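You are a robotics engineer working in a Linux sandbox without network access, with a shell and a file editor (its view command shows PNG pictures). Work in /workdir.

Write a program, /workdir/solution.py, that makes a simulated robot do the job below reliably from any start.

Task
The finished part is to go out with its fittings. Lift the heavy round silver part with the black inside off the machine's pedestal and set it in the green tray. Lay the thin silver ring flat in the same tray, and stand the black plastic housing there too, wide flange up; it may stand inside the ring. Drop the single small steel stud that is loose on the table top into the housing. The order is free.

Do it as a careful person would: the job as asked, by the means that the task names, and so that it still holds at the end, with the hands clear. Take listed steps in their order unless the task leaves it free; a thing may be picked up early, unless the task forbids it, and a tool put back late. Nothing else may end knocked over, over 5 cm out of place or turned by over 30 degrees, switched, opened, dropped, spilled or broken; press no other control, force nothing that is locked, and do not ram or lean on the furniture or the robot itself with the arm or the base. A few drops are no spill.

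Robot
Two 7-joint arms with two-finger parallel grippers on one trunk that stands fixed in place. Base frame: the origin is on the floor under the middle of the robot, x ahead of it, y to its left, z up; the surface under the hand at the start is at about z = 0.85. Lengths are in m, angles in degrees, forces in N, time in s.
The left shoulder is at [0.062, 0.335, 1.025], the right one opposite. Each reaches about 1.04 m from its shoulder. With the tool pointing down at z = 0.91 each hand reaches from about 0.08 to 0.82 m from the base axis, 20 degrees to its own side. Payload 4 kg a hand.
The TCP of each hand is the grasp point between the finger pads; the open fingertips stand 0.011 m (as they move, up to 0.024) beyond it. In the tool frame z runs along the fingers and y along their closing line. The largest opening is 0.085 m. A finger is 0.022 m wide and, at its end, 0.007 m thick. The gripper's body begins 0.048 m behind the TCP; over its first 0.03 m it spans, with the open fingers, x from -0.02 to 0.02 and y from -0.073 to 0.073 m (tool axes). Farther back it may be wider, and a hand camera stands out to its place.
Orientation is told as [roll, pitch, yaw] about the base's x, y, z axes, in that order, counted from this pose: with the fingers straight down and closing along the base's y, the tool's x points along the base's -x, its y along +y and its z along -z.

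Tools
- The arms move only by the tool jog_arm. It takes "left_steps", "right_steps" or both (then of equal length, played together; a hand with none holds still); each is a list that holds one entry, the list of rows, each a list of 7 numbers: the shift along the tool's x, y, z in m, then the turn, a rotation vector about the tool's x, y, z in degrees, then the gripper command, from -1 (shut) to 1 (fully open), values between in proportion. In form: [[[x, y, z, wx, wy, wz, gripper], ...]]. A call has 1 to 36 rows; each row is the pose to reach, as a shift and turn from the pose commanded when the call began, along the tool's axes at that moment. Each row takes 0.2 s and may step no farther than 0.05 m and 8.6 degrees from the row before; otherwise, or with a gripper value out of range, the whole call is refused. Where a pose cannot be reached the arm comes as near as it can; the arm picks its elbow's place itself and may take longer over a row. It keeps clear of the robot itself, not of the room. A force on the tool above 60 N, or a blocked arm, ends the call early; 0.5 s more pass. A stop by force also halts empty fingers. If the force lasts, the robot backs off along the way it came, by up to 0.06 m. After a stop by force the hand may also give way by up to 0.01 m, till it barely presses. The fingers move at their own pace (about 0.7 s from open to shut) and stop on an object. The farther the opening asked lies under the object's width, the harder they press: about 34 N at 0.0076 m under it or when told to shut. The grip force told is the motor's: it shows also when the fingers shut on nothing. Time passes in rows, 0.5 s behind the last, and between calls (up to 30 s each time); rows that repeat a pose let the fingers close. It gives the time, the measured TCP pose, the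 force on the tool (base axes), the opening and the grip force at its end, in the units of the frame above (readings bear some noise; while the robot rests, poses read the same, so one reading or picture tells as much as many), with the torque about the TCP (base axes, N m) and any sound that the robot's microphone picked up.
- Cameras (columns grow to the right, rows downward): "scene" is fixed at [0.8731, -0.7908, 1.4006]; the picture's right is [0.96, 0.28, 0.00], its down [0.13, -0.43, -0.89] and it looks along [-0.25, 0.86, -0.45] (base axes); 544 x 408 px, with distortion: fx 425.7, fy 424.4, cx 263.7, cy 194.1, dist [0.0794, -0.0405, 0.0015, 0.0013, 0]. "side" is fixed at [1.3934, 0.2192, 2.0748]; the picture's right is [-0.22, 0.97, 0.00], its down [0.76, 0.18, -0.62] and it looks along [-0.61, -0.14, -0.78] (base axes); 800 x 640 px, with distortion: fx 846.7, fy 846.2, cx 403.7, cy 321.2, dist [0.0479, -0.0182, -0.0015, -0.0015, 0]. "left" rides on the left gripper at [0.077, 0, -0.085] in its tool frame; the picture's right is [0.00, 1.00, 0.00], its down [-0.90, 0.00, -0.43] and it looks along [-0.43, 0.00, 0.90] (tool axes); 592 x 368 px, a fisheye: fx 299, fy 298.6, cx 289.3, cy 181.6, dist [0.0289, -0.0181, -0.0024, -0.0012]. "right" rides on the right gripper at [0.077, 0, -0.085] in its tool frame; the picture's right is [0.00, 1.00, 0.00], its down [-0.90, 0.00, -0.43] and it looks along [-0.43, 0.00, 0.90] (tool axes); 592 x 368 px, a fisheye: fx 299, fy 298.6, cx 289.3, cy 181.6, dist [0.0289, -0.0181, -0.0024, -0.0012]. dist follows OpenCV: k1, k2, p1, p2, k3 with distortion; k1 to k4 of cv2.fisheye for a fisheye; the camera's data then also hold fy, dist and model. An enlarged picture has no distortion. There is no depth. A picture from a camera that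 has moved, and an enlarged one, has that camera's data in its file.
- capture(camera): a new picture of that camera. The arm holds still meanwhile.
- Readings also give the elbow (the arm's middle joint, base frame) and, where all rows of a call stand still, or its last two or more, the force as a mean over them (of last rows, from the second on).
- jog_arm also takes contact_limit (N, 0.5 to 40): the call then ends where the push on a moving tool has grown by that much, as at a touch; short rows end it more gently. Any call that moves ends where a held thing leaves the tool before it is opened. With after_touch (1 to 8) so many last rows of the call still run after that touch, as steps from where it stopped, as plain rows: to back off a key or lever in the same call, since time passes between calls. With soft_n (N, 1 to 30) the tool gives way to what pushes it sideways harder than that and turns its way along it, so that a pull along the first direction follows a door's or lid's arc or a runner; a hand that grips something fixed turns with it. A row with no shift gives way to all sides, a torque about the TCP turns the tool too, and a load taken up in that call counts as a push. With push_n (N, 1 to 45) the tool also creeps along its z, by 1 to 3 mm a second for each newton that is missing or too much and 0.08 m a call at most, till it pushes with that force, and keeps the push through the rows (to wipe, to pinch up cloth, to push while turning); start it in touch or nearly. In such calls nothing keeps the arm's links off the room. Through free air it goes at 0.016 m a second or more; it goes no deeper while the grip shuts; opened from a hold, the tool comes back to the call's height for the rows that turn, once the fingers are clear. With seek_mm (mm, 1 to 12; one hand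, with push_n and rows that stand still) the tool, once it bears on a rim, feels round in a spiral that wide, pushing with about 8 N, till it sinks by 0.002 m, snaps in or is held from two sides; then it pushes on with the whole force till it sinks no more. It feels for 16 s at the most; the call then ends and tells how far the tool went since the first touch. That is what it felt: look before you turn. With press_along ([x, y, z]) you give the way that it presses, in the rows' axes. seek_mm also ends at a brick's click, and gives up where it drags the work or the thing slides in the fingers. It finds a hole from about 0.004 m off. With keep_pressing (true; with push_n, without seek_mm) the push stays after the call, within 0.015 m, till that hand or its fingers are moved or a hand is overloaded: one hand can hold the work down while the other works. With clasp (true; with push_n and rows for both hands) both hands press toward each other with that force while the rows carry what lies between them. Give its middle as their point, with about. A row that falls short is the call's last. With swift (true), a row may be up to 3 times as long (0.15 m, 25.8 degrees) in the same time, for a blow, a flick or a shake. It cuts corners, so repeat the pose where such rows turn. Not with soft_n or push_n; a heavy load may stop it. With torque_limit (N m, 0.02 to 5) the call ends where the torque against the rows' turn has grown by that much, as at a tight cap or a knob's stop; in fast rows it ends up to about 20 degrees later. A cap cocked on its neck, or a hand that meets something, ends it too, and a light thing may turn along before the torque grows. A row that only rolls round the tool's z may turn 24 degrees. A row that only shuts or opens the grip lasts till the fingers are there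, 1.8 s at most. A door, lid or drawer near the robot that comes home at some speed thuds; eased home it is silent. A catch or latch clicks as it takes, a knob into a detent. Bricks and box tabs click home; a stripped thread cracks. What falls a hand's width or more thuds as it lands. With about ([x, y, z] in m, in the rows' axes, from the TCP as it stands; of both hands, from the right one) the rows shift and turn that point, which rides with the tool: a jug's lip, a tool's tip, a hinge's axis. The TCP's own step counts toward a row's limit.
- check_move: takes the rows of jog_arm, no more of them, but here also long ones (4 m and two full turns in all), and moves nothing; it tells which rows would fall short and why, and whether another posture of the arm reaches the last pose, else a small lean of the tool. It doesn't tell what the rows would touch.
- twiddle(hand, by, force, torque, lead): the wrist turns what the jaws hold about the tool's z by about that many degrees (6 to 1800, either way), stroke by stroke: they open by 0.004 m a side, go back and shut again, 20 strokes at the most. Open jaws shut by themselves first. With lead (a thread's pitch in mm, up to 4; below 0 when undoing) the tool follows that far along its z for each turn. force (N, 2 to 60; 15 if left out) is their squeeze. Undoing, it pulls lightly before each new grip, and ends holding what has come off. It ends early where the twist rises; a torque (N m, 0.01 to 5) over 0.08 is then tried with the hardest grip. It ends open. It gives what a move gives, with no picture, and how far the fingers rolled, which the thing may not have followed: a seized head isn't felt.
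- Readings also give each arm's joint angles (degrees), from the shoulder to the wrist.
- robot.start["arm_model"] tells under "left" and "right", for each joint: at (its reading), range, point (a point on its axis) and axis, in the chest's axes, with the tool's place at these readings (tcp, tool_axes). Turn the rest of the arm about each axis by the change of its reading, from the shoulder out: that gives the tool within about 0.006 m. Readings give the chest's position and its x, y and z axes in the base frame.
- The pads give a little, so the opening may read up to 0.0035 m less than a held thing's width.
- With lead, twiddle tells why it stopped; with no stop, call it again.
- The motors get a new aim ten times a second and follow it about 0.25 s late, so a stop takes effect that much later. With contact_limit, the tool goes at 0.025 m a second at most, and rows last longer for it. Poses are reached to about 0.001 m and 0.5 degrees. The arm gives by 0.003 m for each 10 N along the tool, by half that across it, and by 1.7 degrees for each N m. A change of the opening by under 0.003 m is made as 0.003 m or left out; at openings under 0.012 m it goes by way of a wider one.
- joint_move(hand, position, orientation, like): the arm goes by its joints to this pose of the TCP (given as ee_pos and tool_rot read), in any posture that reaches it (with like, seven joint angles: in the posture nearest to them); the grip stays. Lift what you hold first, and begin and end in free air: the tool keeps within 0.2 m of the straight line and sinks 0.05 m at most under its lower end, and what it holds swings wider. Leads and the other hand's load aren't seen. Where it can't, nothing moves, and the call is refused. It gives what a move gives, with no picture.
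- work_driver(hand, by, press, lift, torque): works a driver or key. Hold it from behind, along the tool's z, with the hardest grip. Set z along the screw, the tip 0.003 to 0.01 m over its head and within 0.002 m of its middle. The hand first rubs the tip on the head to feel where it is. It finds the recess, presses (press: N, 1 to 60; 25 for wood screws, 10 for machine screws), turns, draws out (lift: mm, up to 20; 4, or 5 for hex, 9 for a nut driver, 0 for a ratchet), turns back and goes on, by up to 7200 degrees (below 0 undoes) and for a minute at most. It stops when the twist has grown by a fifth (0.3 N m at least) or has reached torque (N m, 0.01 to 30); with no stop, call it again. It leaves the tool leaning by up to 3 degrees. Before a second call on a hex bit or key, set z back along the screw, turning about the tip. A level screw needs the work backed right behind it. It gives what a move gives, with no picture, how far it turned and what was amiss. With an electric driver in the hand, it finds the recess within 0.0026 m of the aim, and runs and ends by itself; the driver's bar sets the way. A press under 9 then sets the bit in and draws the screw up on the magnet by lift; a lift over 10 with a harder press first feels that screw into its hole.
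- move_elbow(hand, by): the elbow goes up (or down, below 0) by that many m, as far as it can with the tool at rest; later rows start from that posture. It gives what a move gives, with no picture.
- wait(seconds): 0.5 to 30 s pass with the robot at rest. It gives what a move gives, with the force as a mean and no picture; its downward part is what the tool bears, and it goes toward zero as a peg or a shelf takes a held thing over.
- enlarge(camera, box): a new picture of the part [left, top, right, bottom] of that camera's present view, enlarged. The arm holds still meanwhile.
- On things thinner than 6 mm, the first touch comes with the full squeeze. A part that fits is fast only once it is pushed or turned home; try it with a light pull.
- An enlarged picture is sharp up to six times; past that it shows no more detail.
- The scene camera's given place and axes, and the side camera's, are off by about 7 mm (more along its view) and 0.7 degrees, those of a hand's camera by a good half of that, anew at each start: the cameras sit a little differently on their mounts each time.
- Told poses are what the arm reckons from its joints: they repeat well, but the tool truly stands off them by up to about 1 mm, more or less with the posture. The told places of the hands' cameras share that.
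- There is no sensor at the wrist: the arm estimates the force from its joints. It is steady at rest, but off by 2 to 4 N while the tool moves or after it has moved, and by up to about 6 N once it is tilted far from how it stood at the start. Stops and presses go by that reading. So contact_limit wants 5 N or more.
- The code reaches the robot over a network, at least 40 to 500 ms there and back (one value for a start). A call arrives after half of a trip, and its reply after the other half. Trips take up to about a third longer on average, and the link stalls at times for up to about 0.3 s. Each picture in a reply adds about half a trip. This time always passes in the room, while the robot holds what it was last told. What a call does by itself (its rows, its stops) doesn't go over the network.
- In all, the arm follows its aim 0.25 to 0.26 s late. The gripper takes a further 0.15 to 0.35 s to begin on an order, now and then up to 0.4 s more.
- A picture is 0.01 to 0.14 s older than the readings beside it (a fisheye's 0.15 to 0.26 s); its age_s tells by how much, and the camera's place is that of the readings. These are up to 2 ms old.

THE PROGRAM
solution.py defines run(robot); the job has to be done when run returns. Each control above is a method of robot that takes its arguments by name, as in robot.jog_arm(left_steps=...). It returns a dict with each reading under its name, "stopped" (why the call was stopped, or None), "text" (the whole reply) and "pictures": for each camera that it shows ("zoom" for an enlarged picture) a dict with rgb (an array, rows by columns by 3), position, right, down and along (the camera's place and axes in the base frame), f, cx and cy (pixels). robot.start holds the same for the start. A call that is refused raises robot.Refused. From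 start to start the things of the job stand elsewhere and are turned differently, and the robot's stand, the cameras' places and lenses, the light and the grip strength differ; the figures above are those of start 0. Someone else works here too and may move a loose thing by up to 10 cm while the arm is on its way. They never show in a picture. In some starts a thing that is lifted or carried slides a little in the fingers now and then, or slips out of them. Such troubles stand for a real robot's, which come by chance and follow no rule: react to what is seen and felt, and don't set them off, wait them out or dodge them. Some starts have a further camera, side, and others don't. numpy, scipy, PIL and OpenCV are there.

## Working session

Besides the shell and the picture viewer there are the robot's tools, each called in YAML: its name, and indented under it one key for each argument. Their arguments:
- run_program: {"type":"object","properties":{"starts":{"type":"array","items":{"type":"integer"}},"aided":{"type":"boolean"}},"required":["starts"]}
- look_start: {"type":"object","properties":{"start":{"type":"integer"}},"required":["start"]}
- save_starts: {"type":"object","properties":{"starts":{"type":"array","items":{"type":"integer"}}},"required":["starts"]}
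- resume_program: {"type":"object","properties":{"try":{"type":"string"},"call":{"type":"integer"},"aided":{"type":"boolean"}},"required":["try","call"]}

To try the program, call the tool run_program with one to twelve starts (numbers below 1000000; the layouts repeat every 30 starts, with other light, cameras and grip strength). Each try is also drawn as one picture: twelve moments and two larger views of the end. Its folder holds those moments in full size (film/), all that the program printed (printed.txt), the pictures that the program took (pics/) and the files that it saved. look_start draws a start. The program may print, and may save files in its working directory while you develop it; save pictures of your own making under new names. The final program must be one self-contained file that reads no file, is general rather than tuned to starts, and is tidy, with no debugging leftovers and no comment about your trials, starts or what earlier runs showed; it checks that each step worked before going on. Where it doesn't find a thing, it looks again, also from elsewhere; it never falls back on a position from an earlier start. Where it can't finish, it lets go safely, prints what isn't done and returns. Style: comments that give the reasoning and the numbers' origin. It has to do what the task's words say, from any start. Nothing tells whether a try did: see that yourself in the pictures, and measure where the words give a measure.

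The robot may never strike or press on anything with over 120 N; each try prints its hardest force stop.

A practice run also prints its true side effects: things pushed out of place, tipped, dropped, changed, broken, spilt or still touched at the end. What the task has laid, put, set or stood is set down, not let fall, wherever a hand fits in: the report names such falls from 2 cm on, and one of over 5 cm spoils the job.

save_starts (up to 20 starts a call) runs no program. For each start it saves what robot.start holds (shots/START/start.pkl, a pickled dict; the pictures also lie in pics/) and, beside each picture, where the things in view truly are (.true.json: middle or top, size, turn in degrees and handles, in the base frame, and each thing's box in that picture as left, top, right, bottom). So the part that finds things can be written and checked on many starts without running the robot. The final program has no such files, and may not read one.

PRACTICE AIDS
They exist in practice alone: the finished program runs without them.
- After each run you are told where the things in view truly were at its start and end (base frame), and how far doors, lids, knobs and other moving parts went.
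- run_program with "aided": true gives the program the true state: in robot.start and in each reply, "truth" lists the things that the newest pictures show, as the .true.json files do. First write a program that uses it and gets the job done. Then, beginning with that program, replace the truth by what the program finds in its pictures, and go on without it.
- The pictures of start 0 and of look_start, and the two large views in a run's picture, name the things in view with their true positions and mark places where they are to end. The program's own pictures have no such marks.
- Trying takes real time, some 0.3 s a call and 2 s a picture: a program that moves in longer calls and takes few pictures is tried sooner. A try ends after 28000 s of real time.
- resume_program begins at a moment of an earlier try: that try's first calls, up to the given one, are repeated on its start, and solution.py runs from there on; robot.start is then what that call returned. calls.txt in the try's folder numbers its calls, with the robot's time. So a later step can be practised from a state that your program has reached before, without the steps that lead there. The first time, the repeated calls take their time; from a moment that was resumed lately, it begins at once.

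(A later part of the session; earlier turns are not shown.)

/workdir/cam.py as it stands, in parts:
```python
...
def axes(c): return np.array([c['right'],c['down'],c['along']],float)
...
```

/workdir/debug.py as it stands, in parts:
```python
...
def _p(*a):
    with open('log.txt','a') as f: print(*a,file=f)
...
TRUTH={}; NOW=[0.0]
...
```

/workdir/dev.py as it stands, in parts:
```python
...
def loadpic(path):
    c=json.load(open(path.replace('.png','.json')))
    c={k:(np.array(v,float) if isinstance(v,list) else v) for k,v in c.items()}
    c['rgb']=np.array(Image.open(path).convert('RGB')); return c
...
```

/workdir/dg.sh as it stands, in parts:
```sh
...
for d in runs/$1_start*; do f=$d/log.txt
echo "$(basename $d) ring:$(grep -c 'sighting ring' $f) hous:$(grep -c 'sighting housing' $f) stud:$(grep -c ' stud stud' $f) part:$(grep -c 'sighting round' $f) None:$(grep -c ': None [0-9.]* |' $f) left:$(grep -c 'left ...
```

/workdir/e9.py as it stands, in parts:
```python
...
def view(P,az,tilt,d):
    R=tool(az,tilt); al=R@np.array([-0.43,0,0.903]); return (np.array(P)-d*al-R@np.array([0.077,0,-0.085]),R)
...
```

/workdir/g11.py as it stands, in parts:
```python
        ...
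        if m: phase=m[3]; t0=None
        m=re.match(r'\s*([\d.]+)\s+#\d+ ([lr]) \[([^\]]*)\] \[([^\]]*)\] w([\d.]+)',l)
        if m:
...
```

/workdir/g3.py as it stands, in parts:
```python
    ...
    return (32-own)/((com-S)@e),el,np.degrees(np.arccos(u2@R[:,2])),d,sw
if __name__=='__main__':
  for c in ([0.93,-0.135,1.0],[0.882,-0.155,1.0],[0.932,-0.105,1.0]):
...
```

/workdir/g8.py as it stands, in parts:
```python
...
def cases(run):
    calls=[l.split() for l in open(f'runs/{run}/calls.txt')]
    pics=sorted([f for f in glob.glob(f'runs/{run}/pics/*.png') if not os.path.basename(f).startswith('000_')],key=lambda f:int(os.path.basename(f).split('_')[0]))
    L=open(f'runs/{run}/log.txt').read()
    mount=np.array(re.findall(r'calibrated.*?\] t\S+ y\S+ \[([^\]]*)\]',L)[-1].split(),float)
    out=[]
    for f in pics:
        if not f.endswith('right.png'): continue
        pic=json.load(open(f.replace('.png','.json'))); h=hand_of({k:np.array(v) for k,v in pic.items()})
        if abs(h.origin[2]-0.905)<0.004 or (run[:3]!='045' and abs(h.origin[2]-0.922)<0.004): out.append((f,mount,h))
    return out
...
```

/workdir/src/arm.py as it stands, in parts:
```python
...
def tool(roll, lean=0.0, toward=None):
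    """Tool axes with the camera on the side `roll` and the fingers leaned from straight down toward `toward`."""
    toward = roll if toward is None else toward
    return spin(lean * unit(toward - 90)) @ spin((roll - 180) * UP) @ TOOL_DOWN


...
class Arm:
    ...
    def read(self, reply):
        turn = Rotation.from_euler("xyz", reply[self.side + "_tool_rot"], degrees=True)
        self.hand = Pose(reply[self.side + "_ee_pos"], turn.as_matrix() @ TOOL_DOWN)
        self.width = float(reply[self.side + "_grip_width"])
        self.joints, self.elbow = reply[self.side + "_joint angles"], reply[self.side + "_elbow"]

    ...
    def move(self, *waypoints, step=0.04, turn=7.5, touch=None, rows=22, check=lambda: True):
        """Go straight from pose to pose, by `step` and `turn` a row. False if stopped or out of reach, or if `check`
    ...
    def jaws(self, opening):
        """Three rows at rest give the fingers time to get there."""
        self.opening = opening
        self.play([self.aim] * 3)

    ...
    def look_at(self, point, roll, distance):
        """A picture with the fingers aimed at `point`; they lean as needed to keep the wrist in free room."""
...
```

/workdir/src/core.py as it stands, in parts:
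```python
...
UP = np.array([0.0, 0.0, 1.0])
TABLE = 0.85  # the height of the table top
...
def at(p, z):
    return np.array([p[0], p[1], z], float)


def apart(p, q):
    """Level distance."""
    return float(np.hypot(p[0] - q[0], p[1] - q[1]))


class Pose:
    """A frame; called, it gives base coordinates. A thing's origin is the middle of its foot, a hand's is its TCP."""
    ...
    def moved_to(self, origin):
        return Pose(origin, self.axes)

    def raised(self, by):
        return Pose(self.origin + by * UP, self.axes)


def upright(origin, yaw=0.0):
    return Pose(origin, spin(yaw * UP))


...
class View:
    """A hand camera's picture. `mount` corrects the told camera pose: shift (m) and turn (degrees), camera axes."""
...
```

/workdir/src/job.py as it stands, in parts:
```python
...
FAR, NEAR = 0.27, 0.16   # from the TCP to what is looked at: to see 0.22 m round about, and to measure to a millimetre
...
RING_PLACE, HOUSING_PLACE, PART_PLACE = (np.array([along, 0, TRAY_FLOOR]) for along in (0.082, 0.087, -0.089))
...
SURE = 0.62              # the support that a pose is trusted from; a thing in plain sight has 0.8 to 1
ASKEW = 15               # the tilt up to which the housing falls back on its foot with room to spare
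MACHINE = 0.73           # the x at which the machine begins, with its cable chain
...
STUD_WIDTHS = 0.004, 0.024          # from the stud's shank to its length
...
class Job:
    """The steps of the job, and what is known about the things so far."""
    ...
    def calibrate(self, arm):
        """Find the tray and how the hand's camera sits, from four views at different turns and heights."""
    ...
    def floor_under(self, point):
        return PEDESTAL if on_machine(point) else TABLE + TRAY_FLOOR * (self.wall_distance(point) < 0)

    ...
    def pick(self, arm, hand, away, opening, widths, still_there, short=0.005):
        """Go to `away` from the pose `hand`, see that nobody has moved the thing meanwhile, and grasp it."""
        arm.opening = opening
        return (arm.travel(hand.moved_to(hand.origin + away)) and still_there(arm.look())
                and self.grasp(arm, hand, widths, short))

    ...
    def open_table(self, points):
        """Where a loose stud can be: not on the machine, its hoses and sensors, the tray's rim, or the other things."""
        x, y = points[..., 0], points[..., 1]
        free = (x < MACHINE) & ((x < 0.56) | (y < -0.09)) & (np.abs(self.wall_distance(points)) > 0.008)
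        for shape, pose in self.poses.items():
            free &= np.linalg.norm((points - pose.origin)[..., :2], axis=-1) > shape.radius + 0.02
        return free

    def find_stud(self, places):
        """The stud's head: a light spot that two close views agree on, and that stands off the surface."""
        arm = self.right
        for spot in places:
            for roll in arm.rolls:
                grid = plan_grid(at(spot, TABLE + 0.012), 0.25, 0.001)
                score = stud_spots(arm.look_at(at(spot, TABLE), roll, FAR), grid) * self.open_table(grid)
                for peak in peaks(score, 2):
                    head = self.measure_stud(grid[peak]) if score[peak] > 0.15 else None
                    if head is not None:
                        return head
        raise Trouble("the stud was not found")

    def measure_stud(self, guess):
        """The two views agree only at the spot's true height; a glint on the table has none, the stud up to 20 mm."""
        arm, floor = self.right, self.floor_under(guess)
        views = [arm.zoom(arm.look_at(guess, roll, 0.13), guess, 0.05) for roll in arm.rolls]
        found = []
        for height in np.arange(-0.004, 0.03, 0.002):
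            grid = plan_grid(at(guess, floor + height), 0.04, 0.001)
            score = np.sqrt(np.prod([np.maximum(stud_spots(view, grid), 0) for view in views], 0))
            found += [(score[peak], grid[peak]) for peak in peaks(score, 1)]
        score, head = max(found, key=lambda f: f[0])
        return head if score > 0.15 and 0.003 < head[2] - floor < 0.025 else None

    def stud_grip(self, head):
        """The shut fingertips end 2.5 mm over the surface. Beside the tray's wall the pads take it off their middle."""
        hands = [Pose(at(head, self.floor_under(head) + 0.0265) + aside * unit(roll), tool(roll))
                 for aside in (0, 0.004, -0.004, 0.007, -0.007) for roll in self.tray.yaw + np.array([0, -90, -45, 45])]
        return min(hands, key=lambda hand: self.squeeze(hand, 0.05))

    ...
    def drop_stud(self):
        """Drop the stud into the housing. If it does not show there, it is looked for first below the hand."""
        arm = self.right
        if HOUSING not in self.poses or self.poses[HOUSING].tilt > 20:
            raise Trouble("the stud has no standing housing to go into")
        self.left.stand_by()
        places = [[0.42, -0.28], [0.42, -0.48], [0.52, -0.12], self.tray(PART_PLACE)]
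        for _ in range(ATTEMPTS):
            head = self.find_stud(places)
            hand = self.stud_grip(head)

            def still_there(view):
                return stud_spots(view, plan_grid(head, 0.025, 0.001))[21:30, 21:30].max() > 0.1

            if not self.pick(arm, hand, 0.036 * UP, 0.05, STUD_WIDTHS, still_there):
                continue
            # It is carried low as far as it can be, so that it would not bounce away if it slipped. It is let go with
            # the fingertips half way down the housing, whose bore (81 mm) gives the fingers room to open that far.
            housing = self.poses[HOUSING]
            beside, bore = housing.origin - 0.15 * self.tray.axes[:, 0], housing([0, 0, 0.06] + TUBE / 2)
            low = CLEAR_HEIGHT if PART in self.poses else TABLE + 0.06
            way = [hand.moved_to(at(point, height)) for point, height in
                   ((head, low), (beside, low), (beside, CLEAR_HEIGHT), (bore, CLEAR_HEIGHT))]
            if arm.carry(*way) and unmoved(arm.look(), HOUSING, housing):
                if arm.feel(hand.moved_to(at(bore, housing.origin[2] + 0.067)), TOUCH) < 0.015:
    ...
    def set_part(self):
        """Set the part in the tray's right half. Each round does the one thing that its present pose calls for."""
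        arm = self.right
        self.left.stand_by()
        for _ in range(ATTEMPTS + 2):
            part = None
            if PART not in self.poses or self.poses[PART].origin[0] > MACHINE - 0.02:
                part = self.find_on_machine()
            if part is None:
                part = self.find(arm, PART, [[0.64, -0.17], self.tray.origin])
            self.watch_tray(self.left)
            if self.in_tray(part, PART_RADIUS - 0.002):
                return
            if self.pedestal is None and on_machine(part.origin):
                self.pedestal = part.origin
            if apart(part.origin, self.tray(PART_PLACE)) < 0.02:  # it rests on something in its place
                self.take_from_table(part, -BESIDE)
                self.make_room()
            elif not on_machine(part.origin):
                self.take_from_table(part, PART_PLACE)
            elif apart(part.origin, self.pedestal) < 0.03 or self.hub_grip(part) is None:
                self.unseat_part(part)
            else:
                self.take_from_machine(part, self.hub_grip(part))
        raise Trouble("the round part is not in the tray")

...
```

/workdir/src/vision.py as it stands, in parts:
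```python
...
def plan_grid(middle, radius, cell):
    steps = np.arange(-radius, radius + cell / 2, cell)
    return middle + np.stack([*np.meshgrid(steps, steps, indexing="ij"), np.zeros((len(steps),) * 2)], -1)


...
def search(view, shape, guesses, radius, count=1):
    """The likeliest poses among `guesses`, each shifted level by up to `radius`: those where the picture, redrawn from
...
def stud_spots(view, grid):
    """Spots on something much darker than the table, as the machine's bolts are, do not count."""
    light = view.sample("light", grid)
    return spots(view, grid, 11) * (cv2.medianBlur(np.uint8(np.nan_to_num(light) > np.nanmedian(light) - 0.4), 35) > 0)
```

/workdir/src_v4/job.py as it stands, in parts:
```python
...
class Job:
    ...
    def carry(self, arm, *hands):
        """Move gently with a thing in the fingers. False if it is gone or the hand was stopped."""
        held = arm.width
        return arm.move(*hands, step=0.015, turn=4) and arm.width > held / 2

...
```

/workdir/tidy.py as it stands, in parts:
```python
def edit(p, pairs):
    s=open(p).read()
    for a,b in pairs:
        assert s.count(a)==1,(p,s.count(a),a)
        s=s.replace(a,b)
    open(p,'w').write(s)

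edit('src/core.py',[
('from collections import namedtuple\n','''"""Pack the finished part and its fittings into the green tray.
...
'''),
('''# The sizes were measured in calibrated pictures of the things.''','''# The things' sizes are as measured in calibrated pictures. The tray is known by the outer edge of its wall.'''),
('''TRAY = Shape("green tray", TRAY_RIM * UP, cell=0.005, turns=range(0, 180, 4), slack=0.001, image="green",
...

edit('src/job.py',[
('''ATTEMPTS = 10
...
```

```bash
cd /workdir && cat > k2.py <<'E'
from dev import *
import os,sys, solution as S
np.set_printoptions(precision=3,suppress=True,linewidth=200)
def items(run):
    calls=[l.split() for l in open(f'{run}/calls.txt')]
    pics=sorted([f for f in glob.glob(f'{run}/pics/*.png') if not os.path.basename(f).startswith('000_')],key=lambda f:int(os.path.basename(f).split('_')[0]))
    pc=[(float(c[1]),c[3]) for c in calls if len(c)>3 and c[3] in('capture','enlarge')]
    job=S.Job.__new__(S.Job); job.poses={}
    for l in open(f'{run}/log.txt'):
        m=re.match(r'\s*([\d.]+) (calibrated|measured|stud) ([a-z ]+): (None |\[[^\]]*\] t\S+ y\S+ )(.*)\| true (.*)',l)
        if not m: continue
        vec=lambda s:np.array(re.search(r'\[([^\]]*)\]',s)[1].replace(',',' ').split(),float)
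        if m[2]=='calibrated': job.tray=S.upright(vec(m[4]),float(m[4].split('y')[1])); mount=vec(m[5])
        elif m[2]=='measured': job.poses[{'ring':S.RING,'housing':S.HOUSING,'round part':S.PART}[m[3]]]=S.upright(vec(m[4]))
        else:
            i=next(i for i,(t,k) in enumerate(pc) if k=='enlarge' and t>float(m[1])-0.15)
            yield job,mount,pics[i-4],[pics[i-2],pics[i]],vec(m[5]),(vec(m[6]),m[6].split()[1]) if '[' in m[6] else None
if __name__=='__main__':
  res=[]
  for run in sorted(glob.glob('runs/05[2-7]_*')):
    for job,mount,far,zs,guess,true in items(run):
        v=S.View(loadpic(far),mount,.085)
        p=v.position+v.axes[2]*(v.position[2]-.85)/-v.axes[2][2]
        spot=min([[0.42,-0.28],[0.42,-0.48],[0.52,-0.12],job.tray(S.PART_PLACE)[:2]],key=lambda s:S.apart(s,p))
        grid=S.plan_grid(S.at(spot,.862),.25,.001); sc=S.stud_spots(v,grid)*job.open_table(grid)
        d=np.linalg.norm((grid-guess)[...,:2],axis=-1)
        o=np.unravel_index(np.argmax(sc*(d>.03)),sc.shape)
        res.append((sc[o],sc[d<.01].max() if (d<.01).any() else 9,run[5:],grid[o][:2]))
  print(len(res),'true min',np.sort([r[1] for r in res])[:8])
  for r in sorted(res,key=lambda r:-r[0])[:8]: print(round(r[0],2),round(r[1],2),*r[2:])
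E
python3 k2.py
```

```text
59 true min [0.    0.159 0.232 0.252 0.288 0.304 0.316 0.32 ]
0.54 0.4 055_start169 [ 0.659 -0.157]
0.47 0.0 057_start204 [ 0.459 -0.372]
0.28 9 057_start204 [ 0.351 -0.165]
0.2 0.3 053_start32 [ 0.17  -0.271]
0.16 0.34 055_start170 [ 0.172 -0.277]
0.15 0.38 053_start38 [ 0.174 -0.307]
0.15 0.63 053_start38 [ 0.234 -0.173]
0.15 0.49 056_start186 [ 0.173 -0.305]
```

```bash
cd /workdir && cat > k3.py <<'E'
from k2 import *
for run in sorted(glob.glob('runs/05[1-7]_*')):
    for job,mount,far,zs,guess,true in items(run):
        if not (run.endswith('204') or (true and true[1]!='t0')): continue
        views=[S.View(loadpic(f),mount,.085) for f in zs]; floor=job.floor_under(guess)
        out=[]
        for h in np.arange(-0.012,0.03,0.002):
            grid=S.plan_grid(S.at(guess,floor+h),0.04,0.001)
            sc=np.sqrt(np.prod([np.maximum(S.stud_spots(v,grid),0) for v in views],0)); k=np.unravel_index(sc.argmax(),sc.shape); out.append((sc.max(),h,grid[k]))
        b=max(out,key=lambda o:o[0]); p=max([o for o in out if 0.007<o[1]<0.021],key=lambda o:o[0])
        print(run[5:],guess[:2],f'best {b[0]:.2f}@{b[1]*1e3:.0f} plausible {p[0]:.2f}@{p[1]*1e3:.0f}',p[2][:2],true and (np.round((p[2]-true[0])[:2]*1e3).tolist(),true[1]), zs[0][-12:-9])
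E
python3 k3.py | awk '!/051_start35/ || NR<8'
```

```text
051_start32 [ 0.326 -0.45 ] best 0.37@16 plausible 0.37@16 [ 0.326 -0.449] ([6.0, -1.0], 't79') 255
051_start32 [ 0.379 -0.235] best 0.27@14 plausible 0.27@14 [ 0.38  -0.235] ([3.0, 5.0], 't78') 284
051_start35 [ 0.405 -0.149] best 0.54@12 plausible 0.54@12 [ 0.405 -0.146] ([-3.0, -2.0], 't79') 299
051_start35 [ 0.416 -0.167] best 0.35@18 plausible 0.35@18 [ 0.417 -0.165] ([0.0, 3.0], 't180') 325
051_start35 [ 0.418 -0.165] best 0.34@20 plausible 0.34@20 [ 0.418 -0.16 ] ([0.0, 2.0], 't180') 381
051_start35 [ 0.419 -0.158] best 0.33@14 plausible 0.33@14 [ 0.418 -0.152] ([0.0, 3.0], 't180') 437
051_start35 [ 0.419 -0.158] best 0.33@18 plausible 0.33@18 [ 0.417 -0.154] ([-1.0, 1.0], 't180') 457
051_start38 [ 0.354 -0.305] best 0.49@12 plausible 0.49@12 [ 0.355 -0.305] ([2.0, 3.0], 't78') 246
051_start38 [ 0.409 -0.076] best 0.60@14 plausible 0.60@14 [ 0.408 -0.077] ([-2.0, -1.0], 't79') 275
052_start35 [ 0.412 -0.055] best 0.50@12 plausible 0.50@12 [ 0.413 -0.053] ([1.0, 3.0], 't79') 314
053_start33 [ 0.42  -0.111] best 0.30@12 plausible 0.30@12 [ 0.421 -0.109] ([-3.0, -0.0], 't79') 253
053_start38 [ 0.353 -0.218] best 0.51@14 plausible 0.51@14 [ 0.351 -0.219] ([-3.0, -0.0], 't78') 257
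057_start204 [ 0.415 -0.331] best 0.32@18 plausible 0.32@18 [ 0.415 -0.33 ] None 271
057_start204 [ 0.461 -0.371] best 0.47@-2 plausible 0.45@8 [ 0.459 -0.371] None 289
057_start204 [ 0.459 -0.369] best 0.46@0 plausible 0.45@8 [ 0.459 -0.371] None 303
057_start204 [ 0.456 -0.37 ] best 0.43@0 plausible 0.42@8 [ 0.459 -0.371] None 317
057_start204 [ 0.457 -0.37 ] best 0.43@2 plausible 0.41@8 [ 0.459 -0.371] None 332
057_start204 [ 0.459 -0.366] best 0.46@0 plausible 0.43@10 [ 0.459 -0.371] None 349
057_start204 [ 0.46 -0.37] best 0.44@2 plausible 0.42@10 [ 0.459 -0.371] None 484
057_start204 [ 0.45  -0.361] best 0.43@2 plausible 0.41@8 [ 0.459 -0.371] None 495
057_start204 [ 0.46  -0.371] best 0.46@2 plausible 0.45@8 [ 0.459 -0.371] None 508
057_start204 [ 0.457 -0.369] best 0.44@0 plausible 0.43@10 [ 0.459 -0.371] None 521
057_start204 [ 0.457 -0.372] best 0.43@2 plausible 0.42@8 [ 0.459 -0.371] None 535
057_start204 [ 0.349 -0.038] best 0.12@20 plausible 0.12@20 [ 0.313 -0.009] None 548
057_start204 [ 0.46  -0.368] best 0.44@-2 plausible 0.42@8 [ 0.459 -0.371] None 562
057_start204 [ 0.351 -0.165] best 0.08@-12 plausible 0.05@8 [ 0.315 -0.152] None 574
057_start204 [ 0.351 -0.164] best 0.08@-12 plausible 0.05@8 [ 0.315 -0.153] None 590
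```

```bash
cd /workdir && python3 - <<'E'
exec(open('tidy.py').read().split("edit('src/core.py'")[0])
edit('src/job.py',[
('''        """The stud's head: a light spot that two close views agree on, and that stands off the surface."""''',
 '''        """The stud's head: a light spot that two close views agree on."""'''),
('''        """The two views agree only at the spot's true height; a glint on the table has none, the stud up to 20 mm."""
''','''        """The stud shows from 8 mm up when it lies, and at 20 mm when it stands. A glint shifts with the view."""
'''),
('np.arange(-0.004, 0.03, 0.002)','np.arange(0.008, 0.021, 0.002)'),
('''        return head if score > 0.15 and 0.003 < head[2] - floor < 0.025 else None''','''        return head if score > STUD_SCORE else None'''),
('''if score[peak] > 0.15 else None''','''if score[peak] > STUD_SCORE else None'''),
('''ASKEW = 15 ''','''STUD_SCORE = 0.15        # steel is 20 to 60 % lighter than the table about it, the table's own blotches under 10 %
ASKEW = 15 '''),
])
E
cat > x18.py <<'E'

def _run(robot):
    job=Job(robot); arm=job.right
    rng=np.random.default_rng(int(robot.start['left_ee_pos'][0]*1e4))
    job.calibrate(arm)
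    places=[[0.42,-0.28],[0.42,-0.48]]
    for k in range(12):
        head=job.find_stud(places); hand=job.stud_grip(head)
        t=dict(TRUTH['spare stud'])
        ok=job.pick(arm,hand,0.036*UP,0.05,STUD_WIDTHS,lambda view: stud_spots(view, plan_grid(head, 0.025, 0.001))[21:30, 21:30].max() > 0.1)
        w=arm.width; kept=None
        if ok:
            kept=arm.carry(arm.aim.raised(0.035),arm.aim.moved_to([0.3,-0.25,0.91]),arm.aim.moved_to([0.45,-0.4,0.91]),arm.aim.moved_to([0.4,-0.3,0.91]))
        _p('RESULT',t['tilt'],t['yaw'],np.round((head-t['centre'])[:2]*1e3),ok,w,kept,arm.width)
        if kept:
            roll=rng.uniform(0,170)
            arm.carry(Pose([0.4,-0.3,0.895],tool(roll,25*(t['tilt']<40 or t['tilt']>140),toward=roll)))
            arm.jaws(0.04); arm.move(arm.aim.raised(0.04))
E
./mk.sh debug.py x18.py
```

```text
(no output)
```

run_program:
  starts: [204,201,197,35]
  aided: true

```text
start 204: the program ran to its end; ended at 343 s after 243 calls; force stops 0; side effects: none; picture: runs/058_start204/film.png
truly, at the start (base frame, m): round part middle [0.93, -0.135, 0.992], turned -90.0 degrees; outfeed tray top [0.425, 0.0, 0.854], turned -90.0 degrees; bezel ring middle [0.655, -0.12, 0.865], turned -90.0 degrees; plastic housing middle [0.296, 0.285, 0.9], turned 170.0 degrees; spare stud middle [0.413, -0.331, 0.86], turned -161.0 degrees; outfeed tray middle [0.425, 0.0, 0.862], turned -90.0 degrees
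truly, at the end (base frame, m): round part middle [0.93, -0.135, 0.992], turned -90.0 degrees; outfeed tray top [0.425, 0.0, 0.854], turned -90.0 degrees; bezel ring middle [0.625, -0.169, 0.865], turned -89.0 degrees; plastic housing middle [0.296, 0.285, 0.9], turned 170.0 degrees; spare stud middle [0.413, -0.331, 0.86], turned -161.0 degrees; eleventh chain link middle [0.774, -0.185, 0.861], turned to -0.0 degrees (shut -4.0, open 46.0); twelfth chain link middle [0.774, -0.215, 0.861], turned to -0.0 degrees (shut -4.0, open 46.0); tenth chain link middle [0.774, -0.155, 0.861], turned to -0.0 degrees (shut -4.0, open 46.0); last chain link middle [0.774, -0.245, 0.861], turned to -0.0 degrees (shut -4.0, open 46.0); ninth chain link middle [0.774, -0.125, 0.861], turned to 0.0 degrees (shut -4.0, open 46.0); eighth chain link middle [0.774, -0.095, 0.861], turned to 0.0 degrees (shut -4.0, open 46.0); first chain link middle [0.774, -0.065, 0.933], turned to 1.8 degrees (shut -4.0, open 46.0); seventh chain link middle [0.774, -0.065, 0.861], turned to -0.0 degrees (shut -4.0, open 46.0); second chain link middle [0.774, -0.035, 0.933], turned to -2.2 degrees (shut -4.0, open 46.0); sixth chain link middle [0.774, -0.035, 0.861], turned to 44.5 degrees (shut -4.0, open 46.0); third chain link middle [0.774, -0.009, 0.923], turned to 44.7 degrees (shut -4.0, open 46.0)
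truly, parts that move: third chain link turns from -4 (shut) to 46 (open) degrees: 44.4 at the start, 44.4 to 44.7 on the way, 44.7 at the end; fourth chain link turns from -4 (shut) to 46 (open) degrees: 45.6 at the start, 45.6 to 45.6 on the way, 45.6 at the end; second chain link turns from -4 (shut) to 46 (open) degrees: -1.7 at the start, -2.2 to -1.7 on the way, -2.2 at the end; fifth chain link turns from -4 (shut) to 46 (open) degrees: 45.6 at the start, 45.6 to 45.6 on the way, 45.6 at the end; first chain link turns from -4 (shut) to 46 (open) degrees: 1.5 at the start, 1.5 to 1.8 on the way, 1.8 at the end; sixth chain link turns from -4 (shut) to 46 (open) degrees: 44.5 at the start, 44.5 to 44.5 on the way, 44.5 at the end; seventh chain link turns from -4 (shut) to 46 (open) degrees: -0 at the start, -0 to -0 on the way, -0 at the end; eighth chain link turns from -4 (shut) to 46 (open) degrees: 0 at the start, 0 to 0 on the way, 0 at the end

start 201: the program ran to its end; ended at 329 s after 241 calls; force stops 0; side effects: none; picture: runs/058_start201/film.png
truly, at the start (base frame, m): round part middle [0.93, -0.135, 0.992], turned -90.0 degrees; outfeed tray top [0.43, 0.0, 0.854], turned -90.0 degrees; bezel ring middle [0.644, -0.193, 0.865], turned 6.0 degrees; plastic housing middle [0.316, 0.337, 0.9], turned -85.0 degrees; spare stud middle [0.454, -0.326, 0.86], turned -24.0 degrees; outfeed tray middle [0.43, 0.0, 0.862], turned -90.0 degrees
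truly, at the end (base frame, m): round part middle [0.93, -0.135, 0.992], turned -90.0 degrees; outfeed tray top [0.43, 0.0, 0.854], turned -90.0 degrees; bezel ring middle [0.644, -0.193, 0.865], turned 6.0 degrees; plastic housing middle [0.316, 0.337, 0.9], turned -85.0 degrees; spare stud middle [0.392, -0.279, 0.86], turned 52.0 degrees; ninth chain link middle [0.774, -0.125, 0.861], turned to 0.0 degrees (shut -4.0, open 46.0); eighth chain link middle [0.774, -0.095, 0.861], turned to 0.0 degrees (shut -4.0, open 46.0); first chain link middle [0.774, -0.065, 0.933], turned to 1.5 degrees (shut -4.0, open 46.0); tenth chain link middle [0.774, -0.155, 0.861], turned to 0.0 degrees (shut -4.0, open 46.0); seventh chain link middle [0.774, -0.065, 0.861], turned to -0.0 degrees (shut -4.0, open 46.0); eleventh chain link middle [0.774, -0.185, 0.861], turned to -0.0 degrees (shut -4.0, open 46.0); second chain link middle [0.774, -0.035, 0.933], turned to -1.7 degrees (shut -4.0, open 46.0); sixth chain link middle [0.774, -0.035, 0.861], turned to 44.5 degrees (shut -4.0, open 46.0); twelfth chain link middle [0.774, -0.215, 0.861], turned to -0.0 degrees (shut -4.0, open 46.0); third chain link middle [0.774, -0.009, 0.923], turned to 44.4 degrees (shut -4.0, open 46.0); fifth chain link middle [0.774, -0.009, 0.872], turned to 45.6 degrees (shut -4.0, open 46.0)
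truly, parts that move: third chain link turns from -4 (shut) to 46 (open) degrees: 44.4 at the start, 44.4 to 44.4 on the way, 44.4 at the end; fourth chain link turns from -4 (shut) to 46 (open) degrees: 45.6 at the start, 45.6 to 45.6 on the way, 45.6 at the end; second chain link turns from -4 (shut) to 46 (open) degrees: -1.7 at the start, -1.7 to -1.7 on the way, -1.7 at the end; fifth chain link turns from -4 (shut) to 46 (open) degrees: 45.6 at the start, 45.6 to 45.6 on the way, 45.6 at the end; first chain link turns from -4 (shut) to 46 (open) degrees: 1.5 at the start, 1.5 to 1.5 on the way, 1.5 at the end; sixth chain link turns from -4 (shut) to 46 (open) degrees: 44.5 at the start, 44.5 to 44.5 on the way, 44.5 at the end; seventh chain link turns from -4 (shut) to 46 (open) degrees: -0 at the start, -0 to -0 on the way, -0 at the end; eighth chain link turns from -4 (shut) to 46 (open) degrees: 0 at the start, 0 to 0 on the way, 0 at the end

start 197: the program ran to its end; ended at 462 s after 293 calls; force stops 0; side effects: none; picture: runs/058_start197/film.png
truly, at the start (base frame, m): round part middle [0.93, -0.134, 0.992], turned -90.0 degrees; outfeed tray top [0.331, 0.0, 0.854], turned -90.0 degrees; bezel ring middle [0.577, -0.275, 0.865], turned -94.0 degrees; plastic housing middle [0.361, 0.355, 0.9], turned 84.0 degrees; spare stud middle [0.447, -0.246, 0.86], turned 122.0 degrees; outfeed tray middle [0.331, 0.0, 0.862], turned -90.0 degrees
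truly, at the end (base frame, m): round part middle [0.93, -0.134, 0.992], turned -90.0 degrees; outfeed tray top [0.331, 0.0, 0.854], turned -90.0 degrees; bezel ring middle [0.577, -0.275, 0.865], turned -94.0 degrees; plastic housing middle [0.361, 0.355, 0.9], turned 84.0 degrees; spare stud middle [0.41, -0.292, 0.856], turned -26.0 degrees; outfeed tray middle [0.331, 0.0, 0.862], turned -90.0 degrees; last chain link middle [0.774, -0.245, 0.861], turned to -0.0 degrees (shut -4.0, open 46.0); twelfth chain link middle [0.774, -0.215, 0.861], turned to -0.0 degrees (shut -4.0, open 46.0); eleventh chain link middle [0.774, -0.185, 0.861], turned to -0.0 degrees (shut -4.0, open 46.0); tenth chain link middle [0.774, -0.155, 0.861], turned to 0.0 degrees (shut -4.0, open 46.0); ninth chain link middle [0.774, -0.125, 0.861], turned to 0.0 degrees (shut -4.0, open 46.0); eighth chain link middle [0.774, -0.095, 0.861], turned to 0.0 degrees (shut -4.0, open 46.0); first chain link middle [0.774, -0.065, 0.933], turned to 1.5 degrees (shut -4.0, open 46.0); seventh chain link middle [0.774, -0.065, 0.861], turned to -0.0 degrees (shut -4.0, open 46.0)
truly, parts that move: third chain link turns from -4 (shut) to 46 (open) degrees: 44.4 at the start, 44.4 to 44.4 on the way, 44.4 at the end; fourth chain link turns from -4 (shut) to 46 (open) degrees: 45.6 at the start, 45.6 to 45.6 on the way, 45.6 at the end; second chain link turns from -4 (shut) to 46 (open) degrees: -1.7 at the start, -1.7 to -1.7 on the way, -1.7 at the end; fifth chain link turns from -4 (shut) to 46 (open) degrees: 45.6 at the start, 45.6 to 45.6 on the way, 45.6 at the end; first chain link turns from -4 (shut) to 46 (open) degrees: 1.5 at the start, 1.5 to 1.5 on the way, 1.5 at the end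; sixth chain link turns from -4 (shut) to 46 (open) degrees: 44.5 at the start, 44.5 to 44.5 on the way, 44.5 at the end; last chain link turns from -4 (shut) to 46 (open) degrees: -0 at the start, -0 to -0 on the way, -0 at the end; twelfth chain link turns from -4 (shut) to 46 (open) degrees: -0 at the start, -0 to -0 on the way, -0 at the end

start 35: the program ran to its end; ended at 346 s after 248 calls; force stops 0; side effects: none; picture: runs/058_start35/film.png
truly, at the start (base frame, m): round part middle [0.93, -0.135, 0.992], turned -90.0 degrees; outfeed tray top [0.399, 0.0, 0.854], turned -90.0 degrees; bezel ring middle [0.628, -0.25, 0.865], turned 175.0 degrees; plastic housing middle [0.368, 0.355, 0.9], turned -86.0 degrees; spare stud middle [0.276, -0.227, 0.86], turned -45.0 degrees; outfeed tray middle [0.399, 0.0, 0.862], turned -90.0 degrees
truly, at the end (base frame, m): round part middle [0.93, -0.135, 0.992], turned -90.0 degrees; outfeed tray top [0.399, 0.0, 0.854], turned -90.0 degrees; bezel ring middle [0.628, -0.25, 0.865], turned 175.0 degrees; plastic housing middle [0.368, 0.355, 0.9], turned -86.0 degrees; spare stud middle [0.392, -0.296, 0.86], turned -17.0 degrees; tenth chain link middle [0.774, -0.155, 0.861], turned to 0.0 degrees (shut -4.0, open 46.0); eleventh chain link middle [0.774, -0.185, 0.861], turned to -0.0 degrees (shut -4.0, open 46.0); ninth chain link middle [0.774, -0.125, 0.861], turned to 0.0 degrees (shut -4.0, open 46.0); twelfth chain link middle [0.774, -0.215, 0.861], turned to -0.0 degrees (shut -4.0, open 46.0); eighth chain link middle [0.774, -0.095, 0.861], turned to 0.0 degrees (shut -4.0, open 46.0); last chain link middle [0.774, -0.245, 0.861], turned to -0.0 degrees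 (shut -4.0, open 46.0); first chain link middle [0.774, -0.065, 0.933], turned to 1.5 degrees (shut -4.0, open 46.0); seventh chain link middle [0.774, -0.065, 0.861], turned to -0.0 degrees (shut -4.0, open 46.0); second chain link middle [0.774, -0.035, 0.933], turned to -1.7 degrees (shut -4.0, open 46.0); sixth chain link middle [0.774, -0.035, 0.861], turned to 44.5 degrees (shut -4.0, open 46.0); third chain link middle [0.774, -0.009, 0.923], turned to 44.4 degrees (shut -4.0, open 46.0)
truly, parts that move: third chain link turns from -4 (shut) to 46 (open) degrees: 44.4 at the start, 44.4 to 44.4 on the way, 44.4 at the end; fourth chain link turns from -4 (shut) to 46 (open) degrees: 45.6 at the start, 45.6 to 45.6 on the way, 45.6 at the end; second chain link turns from -4 (shut) to 46 (open) degrees: -1.7 at the start, -1.7 to -1.7 on the way, -1.7 at the end; fifth chain link turns from -4 (shut) to 46 (open) degrees: 45.6 at the start, 45.6 to 45.6 on the way, 45.6 at the end; first chain link turns from -4 (shut) to 46 (open) degrees: 1.5 at the start, 1.5 to 1.5 on the way, 1.5 at the end; sixth chain link turns from -4 (shut) to 46 (open) degrees: 44.5 at the start, 44.5 to 44.5 on the way, 44.5 at the end; seventh chain link turns from -4 (shut) to 46 (open) degrees: -0 at the start, -0 to -0 on the way, -0 at the end; eighth chain link turns from -4 (shut) to 46 (open) degrees: 0 at the start, 0 to 0 on the way, 0 at the end
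```

```bash
cd /workdir && for d in runs/058_*; do echo $d; grep RESULT $d/log.txt | cut -c8-; tail -2 $d/printed.txt; done
```

```text
runs/058_start197
0 122.0 [ 153. -105.] False 0.0504 None 0.0504
0 122.0 [-1.  0.] True 0.0133 True 0.0133
79 -176.0 [-1. -4.] True 0.0137 True 0.0137
79 -33.0 [-4. -1.] True 0.022 True 0.022
78 10.0 [ 0. -4.] True 0.014 True 0.014
180 21.0 [159. 111.] False 0.0504 None 0.0504
180 21.0 [-1.  1.] True 0.0133 True 0.0133
79 1.0 [ 1. -4.] True 0.014 True 0.014
79 -37.0 [-3. -3.] True 0.014 True 0.0137
180 -8.0 [-1.  0.] True 0.0137 True 0.0137
79 -85.0 [1. 0.] True 0.0196 True 0.0196
78 34.0 [ 3. -3.] True 0.0137 True 0.0137
runs/058_start201
0 -24.0 [ 0. -1.] False 0.0499 None 0.0499
78 -38.0 [1. 3.] True 0.0141 True 0.0141
180 52.0 [221. 158.] False 0.0506 None 0.0506
180 52.0 [221. 158.] False 0.0506 None 0.0506
180 52.0 [221. 158.] False 0.0506 None 0.0506
180 52.0 [220. 158.] False 0.0506 None 0.0506
180 52.0 [221. 159.] False 0.0506 None 0.0506
180 52.0 [221. 158.] False 0.0506 None 0.0506
180 52.0 [221. 158.] False 0.0506 None 0.0506
180 52.0 [233.   9.] False 0.0499 None 0.0499
180 52.0 [221. 159.] False 0.0506 None 0.0506
180 52.0 [221. 158.] False 0.0506 None 0.0506
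runs/058_start204
0 -161.0 [222. 134.] False 0.0503 None 0.0503
0 -161.0 [228.  82.] False 0.0503 None 0.0503
0 -161.0 [229.  82.] False 0.0503 None 0.0503
0 -161.0 [227.  82.] False 0.0503 None 0.0503
0 -161.0 [229.  82.] False 0.0503 None 0.0503
0 -161.0 [285. 134.] False 0.0503 None 0.0503
0 -161.0 [229.  82.] False 0.0503 None 0.0503
0 -161.0 [229.  83.] False 0.0503 None 0.0503
0 -161.0 [229.  82.] False 0.0503 None 0.0503
0 -161.0 [229.  82.] False 0.0503 None 0.0503
0 -161.0 [227.  82.] False 0.0503 None 0.0503
0 -161.0 [285. 133.] False 0.0503 None 0.0503
runs/058_start35
0 -45.0 [0. 0.] True 0.0135 True 0.0135
0 -17.0 [238. 126.] False 0.0504 None 0.0504
0 -17.0 [250. 126.] False 0.0504 None 0.0504
0 -17.0 [249. 126.] False 0.0504 None 0.0504
0 -17.0 [240. 125.] False 0.0504 None 0.0504
0 -17.0 [250. 126.] False 0.0504 None 0.0504
0 -17.0 [238. 126.] False 0.0504 None 0.0504
0 -17.0 [238. 126.] False 0.0504 None 0.0504
0 -17.0 [249. 126.] False 0.0504 None 0.0504
0 -17.0 [250. 126.] False 0.0504 None 0.0504
0 -17.0 [238. 126.] False 0.0504 None 0.0504
0 -17.0 [238. 126.] False 0.0504 None 0.0504
```

```bash
cd /workdir && ./pr.sh 058_start201 | sed -n 2,5p | cut -c1-150; python3 - <<'E'
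exec(open('tidy.py').read().split("edit('src/core.py'")[0])
edit('src/job.py',[
('''    def find_stud(self, places):
        """The stud's head: a light spot that two close views agree on."""''',
 '''    def find_stud(self, places, missed):
        """The stud's head: a light spot that two close views agree on. One that was `missed` twice is no stud."""'''),
('''                score = stud_spots(arm.look_at(at(spot, TABLE), roll, FAR), grid) * self.open_table(grid)
''','''                misses = sum(np.linalg.norm(grid - place, axis=-1) < 0.02 for place in missed)
                score = stud_spots(arm.look_at(at(spot, TABLE), roll, FAR), grid) * self.open_table(grid) * (misses < 2)
'''),
('''        places = [[0.42, -0.28], [0.42, -0.48], [0.52, -0.12], self.tray(PART_PLACE)]
''','''        places, missed = [[0.42, -0.28], [0.42, -0.48], [0.52, -0.12], self.tray(PART_PLACE)], []
'''),
('''self.find_stud(places)''','''self.find_stud(places, missed)'''),
('''STUD_WIDTHS, still_there):
''','''STUD_WIDTHS, still_there):
                missed.append(head)
'''),
])
E
sed -i "s/job.find_stud(places)/job.find_stud(places,[])/; s/^    places=/    job.poses[RING]=upright(TRUTH['bezel ring']['centre'])\n    places=/" x18.py; ./mk.sh debug.py x18.py; awk 'length>120{print FILENAME":"FNR": "length}' src/*.py
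```

```text
 36.3 stud stud: [ 0.454 -0.327 0.866] t0.0 y0.0 [ 0.455 -0.326 0.862] | true [0.454,-0.326,0.860] t0 y-24.0
RESULT 0 -24.0 [ 0. -1.] False 0.0499 None 0.0499
 55.3 stud stud: [ 0.515 -0.272 0.862] t0.0 y0.0 [ 0.515 -0.271 0.862] | true [0.514,-0.275,0.856] t78 y-38.0
 66.6 #52 r [ 0.5151 -0.2712 0.877 ] [0.1, -0.1, -89.9] w0.0141 g24.4 F[-0.7, -0.2, 2.5] [7, 31, -1, 99, 1, 50, 82]
```

run_program:
  starts: [204,201,95]
  aided: true

```text
start 204: the program ran to its end; ended at 434 s after 292 calls; force stops 0; side effects: none; picture: runs/059_start204/film.png
truly, at the start (base frame, m): round part middle [0.93, -0.135, 0.992], turned -90.0 degrees; outfeed tray top [0.425, 0.0, 0.854], turned -90.0 degrees; bezel ring middle [0.655, -0.12, 0.865], turned -90.0 degrees; plastic housing middle [0.296, 0.285, 0.9], turned 170.0 degrees; spare stud middle [0.413, -0.331, 0.86], turned -161.0 degrees; outfeed tray middle [0.425, 0.0, 0.862], turned -90.0 degrees
truly, at the end (base frame, m): round part middle [0.93, -0.135, 0.992], turned -90.0 degrees; outfeed tray top [0.425, 0.0, 0.854], turned -90.0 degrees; bezel ring middle [0.655, -0.12, 0.865], turned -90.0 degrees; plastic housing middle [0.296, 0.285, 0.9], turned 170.0 degrees; spare stud middle [0.4, -0.295, 0.856], turned 180.0 degrees; outfeed tray middle [0.425, 0.0, 0.862], turned -90.0 degrees; last chain link middle [0.774, -0.245, 0.861], turned to -0.0 degrees (shut -4.0, open 46.0); twelfth chain link middle [0.774, -0.215, 0.861], turned to -0.0 degrees (shut -4.0, open 46.0); eleventh chain link middle [0.774, -0.185, 0.861], turned to -0.0 degrees (shut -4.0, open 46.0); tenth chain link middle [0.774, -0.155, 0.861], turned to 0.0 degrees (shut -4.0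, open 46.0); ninth chain link middle [0.774, -0.125, 0.861], turned to 0.0 degrees (shut -4.0, open 46.0); eighth chain link middle [0.774, -0.095, 0.861], turned to 0.0 degrees (shut -4.0, open 46.0); first chain link middle [0.774, -0.065, 0.933], turned to 1.5 degrees (shut -4.0, open 46.0); seventh chain link middle [0.774, -0.065, 0.861], turned to -0.0 degrees (shut -4.0, open 46.0)
truly, parts that move: third chain link turns from -4 (shut) to 46 (open) degrees: 44.4 at the start, 44.4 to 44.4 on the way, 44.4 at the end; fourth chain link turns from -4 (shut) to 46 (open) degrees: 45.6 at the start, 45.6 to 45.6 on the way, 45.6 at the end; second chain link turns from -4 (shut) to 46 (open) degrees: -1.7 at the start, -1.7 to -1.7 on the way, -1.7 at the end; fifth chain link turns from -4 (shut) to 46 (open) degrees: 45.6 at the start, 45.6 to 45.6 on the way, 45.6 at the end; first chain link turns from -4 (shut) to 46 (open) degrees: 1.5 at the start, 1.5 to 1.5 on the way, 1.5 at the end; sixth chain link turns from -4 (shut) to 46 (open) degrees: 44.5 at the start, 44.5 to 44.5 on the way, 44.5 at the end; seventh chain link turns from -4 (shut) to 46 (open) degrees: -0 at the start, -0 to -0 on the way, -0 at the end; eighth chain link turns from -4 (shut) to 46 (open) degrees: 0 at the start, 0 to 0 on the way, 0 at the end

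start 201: the program ran to its end; ended at 461 s after 298 calls; force stops 0; side effects: none; picture: runs/059_start201/film.png
truly, at the start (base frame, m): round part middle [0.93, -0.135, 0.992], turned -90.0 degrees; outfeed tray top [0.43, 0.0, 0.854], turned -90.0 degrees; bezel ring middle [0.644, -0.193, 0.865], turned 6.0 degrees; plastic housing middle [0.316, 0.337, 0.9], turned -85.0 degrees; spare stud middle [0.454, -0.326, 0.86], turned -24.0 degrees; outfeed tray middle [0.43, 0.0, 0.862], turned -90.0 degrees
truly, at the end (base frame, m): round part middle [0.93, -0.135, 0.992], turned -90.0 degrees; outfeed tray top [0.43, 0.0, 0.854], turned -90.0 degrees; bezel ring middle [0.644, -0.193, 0.865], turned 6.0 degrees; plastic housing middle [0.316, 0.337, 0.9], turned -85.0 degrees; spare stud middle [0.402, -0.285, 0.86], turned 171.0 degrees; outfeed tray middle [0.43, 0.0, 0.862], turned -90.0 degrees; last chain link middle [0.774, -0.245, 0.861], turned to -0.0 degrees (shut -4.0, open 46.0); twelfth chain link middle [0.774, -0.215, 0.861], turned to -0.0 degrees (shut -4.0, open 46.0); eleventh chain link middle [0.774, -0.185, 0.861], turned to -0.0 degrees (shut -4.0, open 46.0); tenth chain link middle [0.774, -0.155, 0.861], turned to 0.0 degrees (shut -4.0, open 46.0); ninth chain link middle [0.774, -0.125, 0.861], turned to 0.0 degrees (shut -4.0, open 46.0); eighth chain link middle [0.774, -0.095, 0.861], turned to 0.0 degrees (shut -4.0, open 46.0); first chain link middle [0.774, -0.065, 0.933], turned to 1.5 degrees (shut -4.0, open 46.0); seventh chain link middle [0.774, -0.065, 0.861], turned to -0.0 degrees (shut -4.0, open 46.0)
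truly, parts that move: third chain link turns from -4 (shut) to 46 (open) degrees: 44.4 at the start, 44.4 to 44.4 on the way, 44.4 at the end; fourth chain link turns from -4 (shut) to 46 (open) degrees: 45.6 at the start, 45.6 to 45.6 on the way, 45.6 at the end; second chain link turns from -4 (shut) to 46 (open) degrees: -1.7 at the start, -1.7 to -1.7 on the way, -1.7 at the end; fifth chain link turns from -4 (shut) to 46 (open) degrees: 45.6 at the start, 45.6 to 45.6 on the way, 45.6 at the end; first chain link turns from -4 (shut) to 46 (open) degrees: 1.5 at the start, 1.5 to 1.5 on the way, 1.5 at the end; sixth chain link turns from -4 (shut) to 46 (open) degrees: 44.5 at the start, 44.5 to 44.5 on the way, 44.5 at the end; seventh chain link turns from -4 (shut) to 46 (open) degrees: -0 at the start, -0 to -0 on the way, -0 at the end; eighth chain link turns from -4 (shut) to 46 (open) degrees: 0 at the start, 0 to 0 on the way, 0 at the end

start 95: the program ran to its end; ended at 411 s after 283 calls; force stops 0; side effects: none; picture: runs/059_start95/film.png
truly, at the start (base frame, m): round part middle [0.93, -0.135, 0.992], turned -90.0 degrees; outfeed tray top [0.399, 0.0, 0.854], turned -90.0 degrees; bezel ring middle [0.628, -0.25, 0.865], turned 175.0 degrees; plastic housing middle [0.368, 0.355, 0.9], turned -86.0 degrees; spare stud middle [0.276, -0.227, 0.86], turned -45.0 degrees; outfeed tray middle [0.399, 0.0, 0.862], turned -90.0 degrees
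truly, at the end (base frame, m): round part middle [0.93, -0.135, 0.992], turned -90.0 degrees; outfeed tray top [0.399, 0.0, 0.854], turned -90.0 degrees; bezel ring middle [0.628, -0.25, 0.865], turned 175.0 degrees; plastic housing middle [0.368, 0.355, 0.9], turned -86.0 degrees; spare stud middle [0.388, -0.275, 0.856], turned -148.0 degrees; outfeed tray middle [0.399, 0.0, 0.862], turned -90.0 degrees; last chain link middle [0.774, -0.245, 0.861], turned to -0.0 degrees (shut -4.0, open 46.0); twelfth chain link middle [0.774, -0.215, 0.861], turned to -0.0 degrees (shut -4.0, open 46.0); eleventh chain link middle [0.774, -0.185, 0.861], turned to -0.0 degrees (shut -4.0, open 46.0); tenth chain link middle [0.774, -0.155, 0.861], turned to 0.0 degrees (shut -4.0, open 46.0); ninth chain link middle [0.774, -0.125, 0.861], turned to 0.0 degrees (shut -4.0, open 46.0); eighth chain link middle [0.774, -0.095, 0.861], turned to 0.0 degrees (shut -4.0, open 46.0); first chain link middle [0.774, -0.065, 0.933], turned to 1.5 degrees (shut -4.0, open 46.0); seventh chain link middle [0.774, -0.065, 0.861], turned to -0.0 degrees (shut -4.0, open 46.0)
truly, parts that move: third chain link turns from -4 (shut) to 46 (open) degrees: 44.4 at the start, 44.4 to 44.4 on the way, 44.4 at the end; fourth chain link turns from -4 (shut) to 46 (open) degrees: 45.6 at the start, 45.6 to 45.6 on the way, 45.6 at the end; second chain link turns from -4 (shut) to 46 (open) degrees: -1.7 at the start, -1.7 to -1.7 on the way, -1.7 at the end; fifth chain link turns from -4 (shut) to 46 (open) degrees: 45.6 at the start, 45.6 to 45.6 on the way, 45.6 at the end; first chain link turns from -4 (shut) to 46 (open) degrees: 1.5 at the start, 1.5 to 1.5 on the way, 1.5 at the end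; sixth chain link turns from -4 (shut) to 46 (open) degrees: 44.5 at the start, 44.5 to 44.5 on the way, 44.5 at the end; seventh chain link turns from -4 (shut) to 46 (open) degrees: -0 at the start, -0 to -0 on the way, -0 at the end; eighth chain link turns from -4 (shut) to 46 (open) degrees: 0 at the start, 0 to 0 on the way, 0 at the end
```

```bash
cd /workdir && for d in runs/059_*; do echo $d; grep RESULT $d/log.txt | cut -c8-; tail -2 $d/printed.txt; done
```

```text
runs/059_start201
0 -24.0 [1. 0.] True 0.0131 True 0.0131
78 16.0 [ 3. -3.] True 0.0144 True 0.0144
79 -19.0 [ 0. -3.] True 0.0144 False 0.0
79 -73.0 [5. 2.] True 0.0205 True 0.0205
79 -175.0 [ 1. -4.] True 0.0141 True 0.0134
78 -126.0 [3. 0.] True 0.0218 True 0.0218
78 -147.0 [ 4. -3.] True 0.0144 True 0.0144
180 153.0 [0. 1.] True 0.0134 True 0.0131
78 133.0 [-3. -2.] True 0.0211 True 0.0134
78 -124.0 [ 4. -1.] True 0.0221 False 0.0
79 -142.0 [ 2. -4.] True 0.0144 True 0.0144
180 177.0 [0. 0.] True 0.0141 True 0.0141
runs/059_start204
0 -161.0 [2. 2.] True 0.0133 True 0.0133
78 -146.0 [ 4. -2.] True 0.0144 False 0.0
180 142.0 [0. 1.] True 0.0141 True 0.0141
79 123.0 [3. 3.] True 0.0211 True 0.0211
79 158.0 [3. 4.] True 0.0144 True 0.0144
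79 133.0 [4. 3.] True 0.0141 True 0.0141
180 -102.0 [1. 1.] False 0.05 None 0.05
180 -100.0 [0. 1.] True 0.0141 True 0.0141
180 -19.0 [2. 2.] True 0.0133 True 0.0133
79 109.0 [3. 2.] True 0.0211 False 0.0
78 -63.0 [0. 0.] True 0.0218 True 0.0218
79 163.0 [-2. -2.] True 0.0141 True 0.0141
runs/059_start95
0 -45.0 [0. 0.] True 0.0137 True 0.0137
78 -38.0 [-5. -4.] True 0.0148 True 0.0148
78 -11.0 [-2. -4.] True 0.0143 False 0.0
78 16.0 [ 0. -3.] True 0.0148 False 0.0
79 149.0 [1. 2.] True 0.0143 False 0.0
78 -175.0 [-1. -5.] True 0.014 True 0.0137
180 135.0 [-2.  0.] True 0.0137 False 0.0
180 116.0 [-1. -1.] True 0.014 False 0.0
180 137.0 [-1. -1.] True 0.014 False 0.0
180 112.0 [-1. -1.] True 0.014 True 0.0132
79 99.0 [-3. -1.] True 0.0199 True 0.0199
79 118.0 [-4. -2.] True 0.0221 True 0.0221
```

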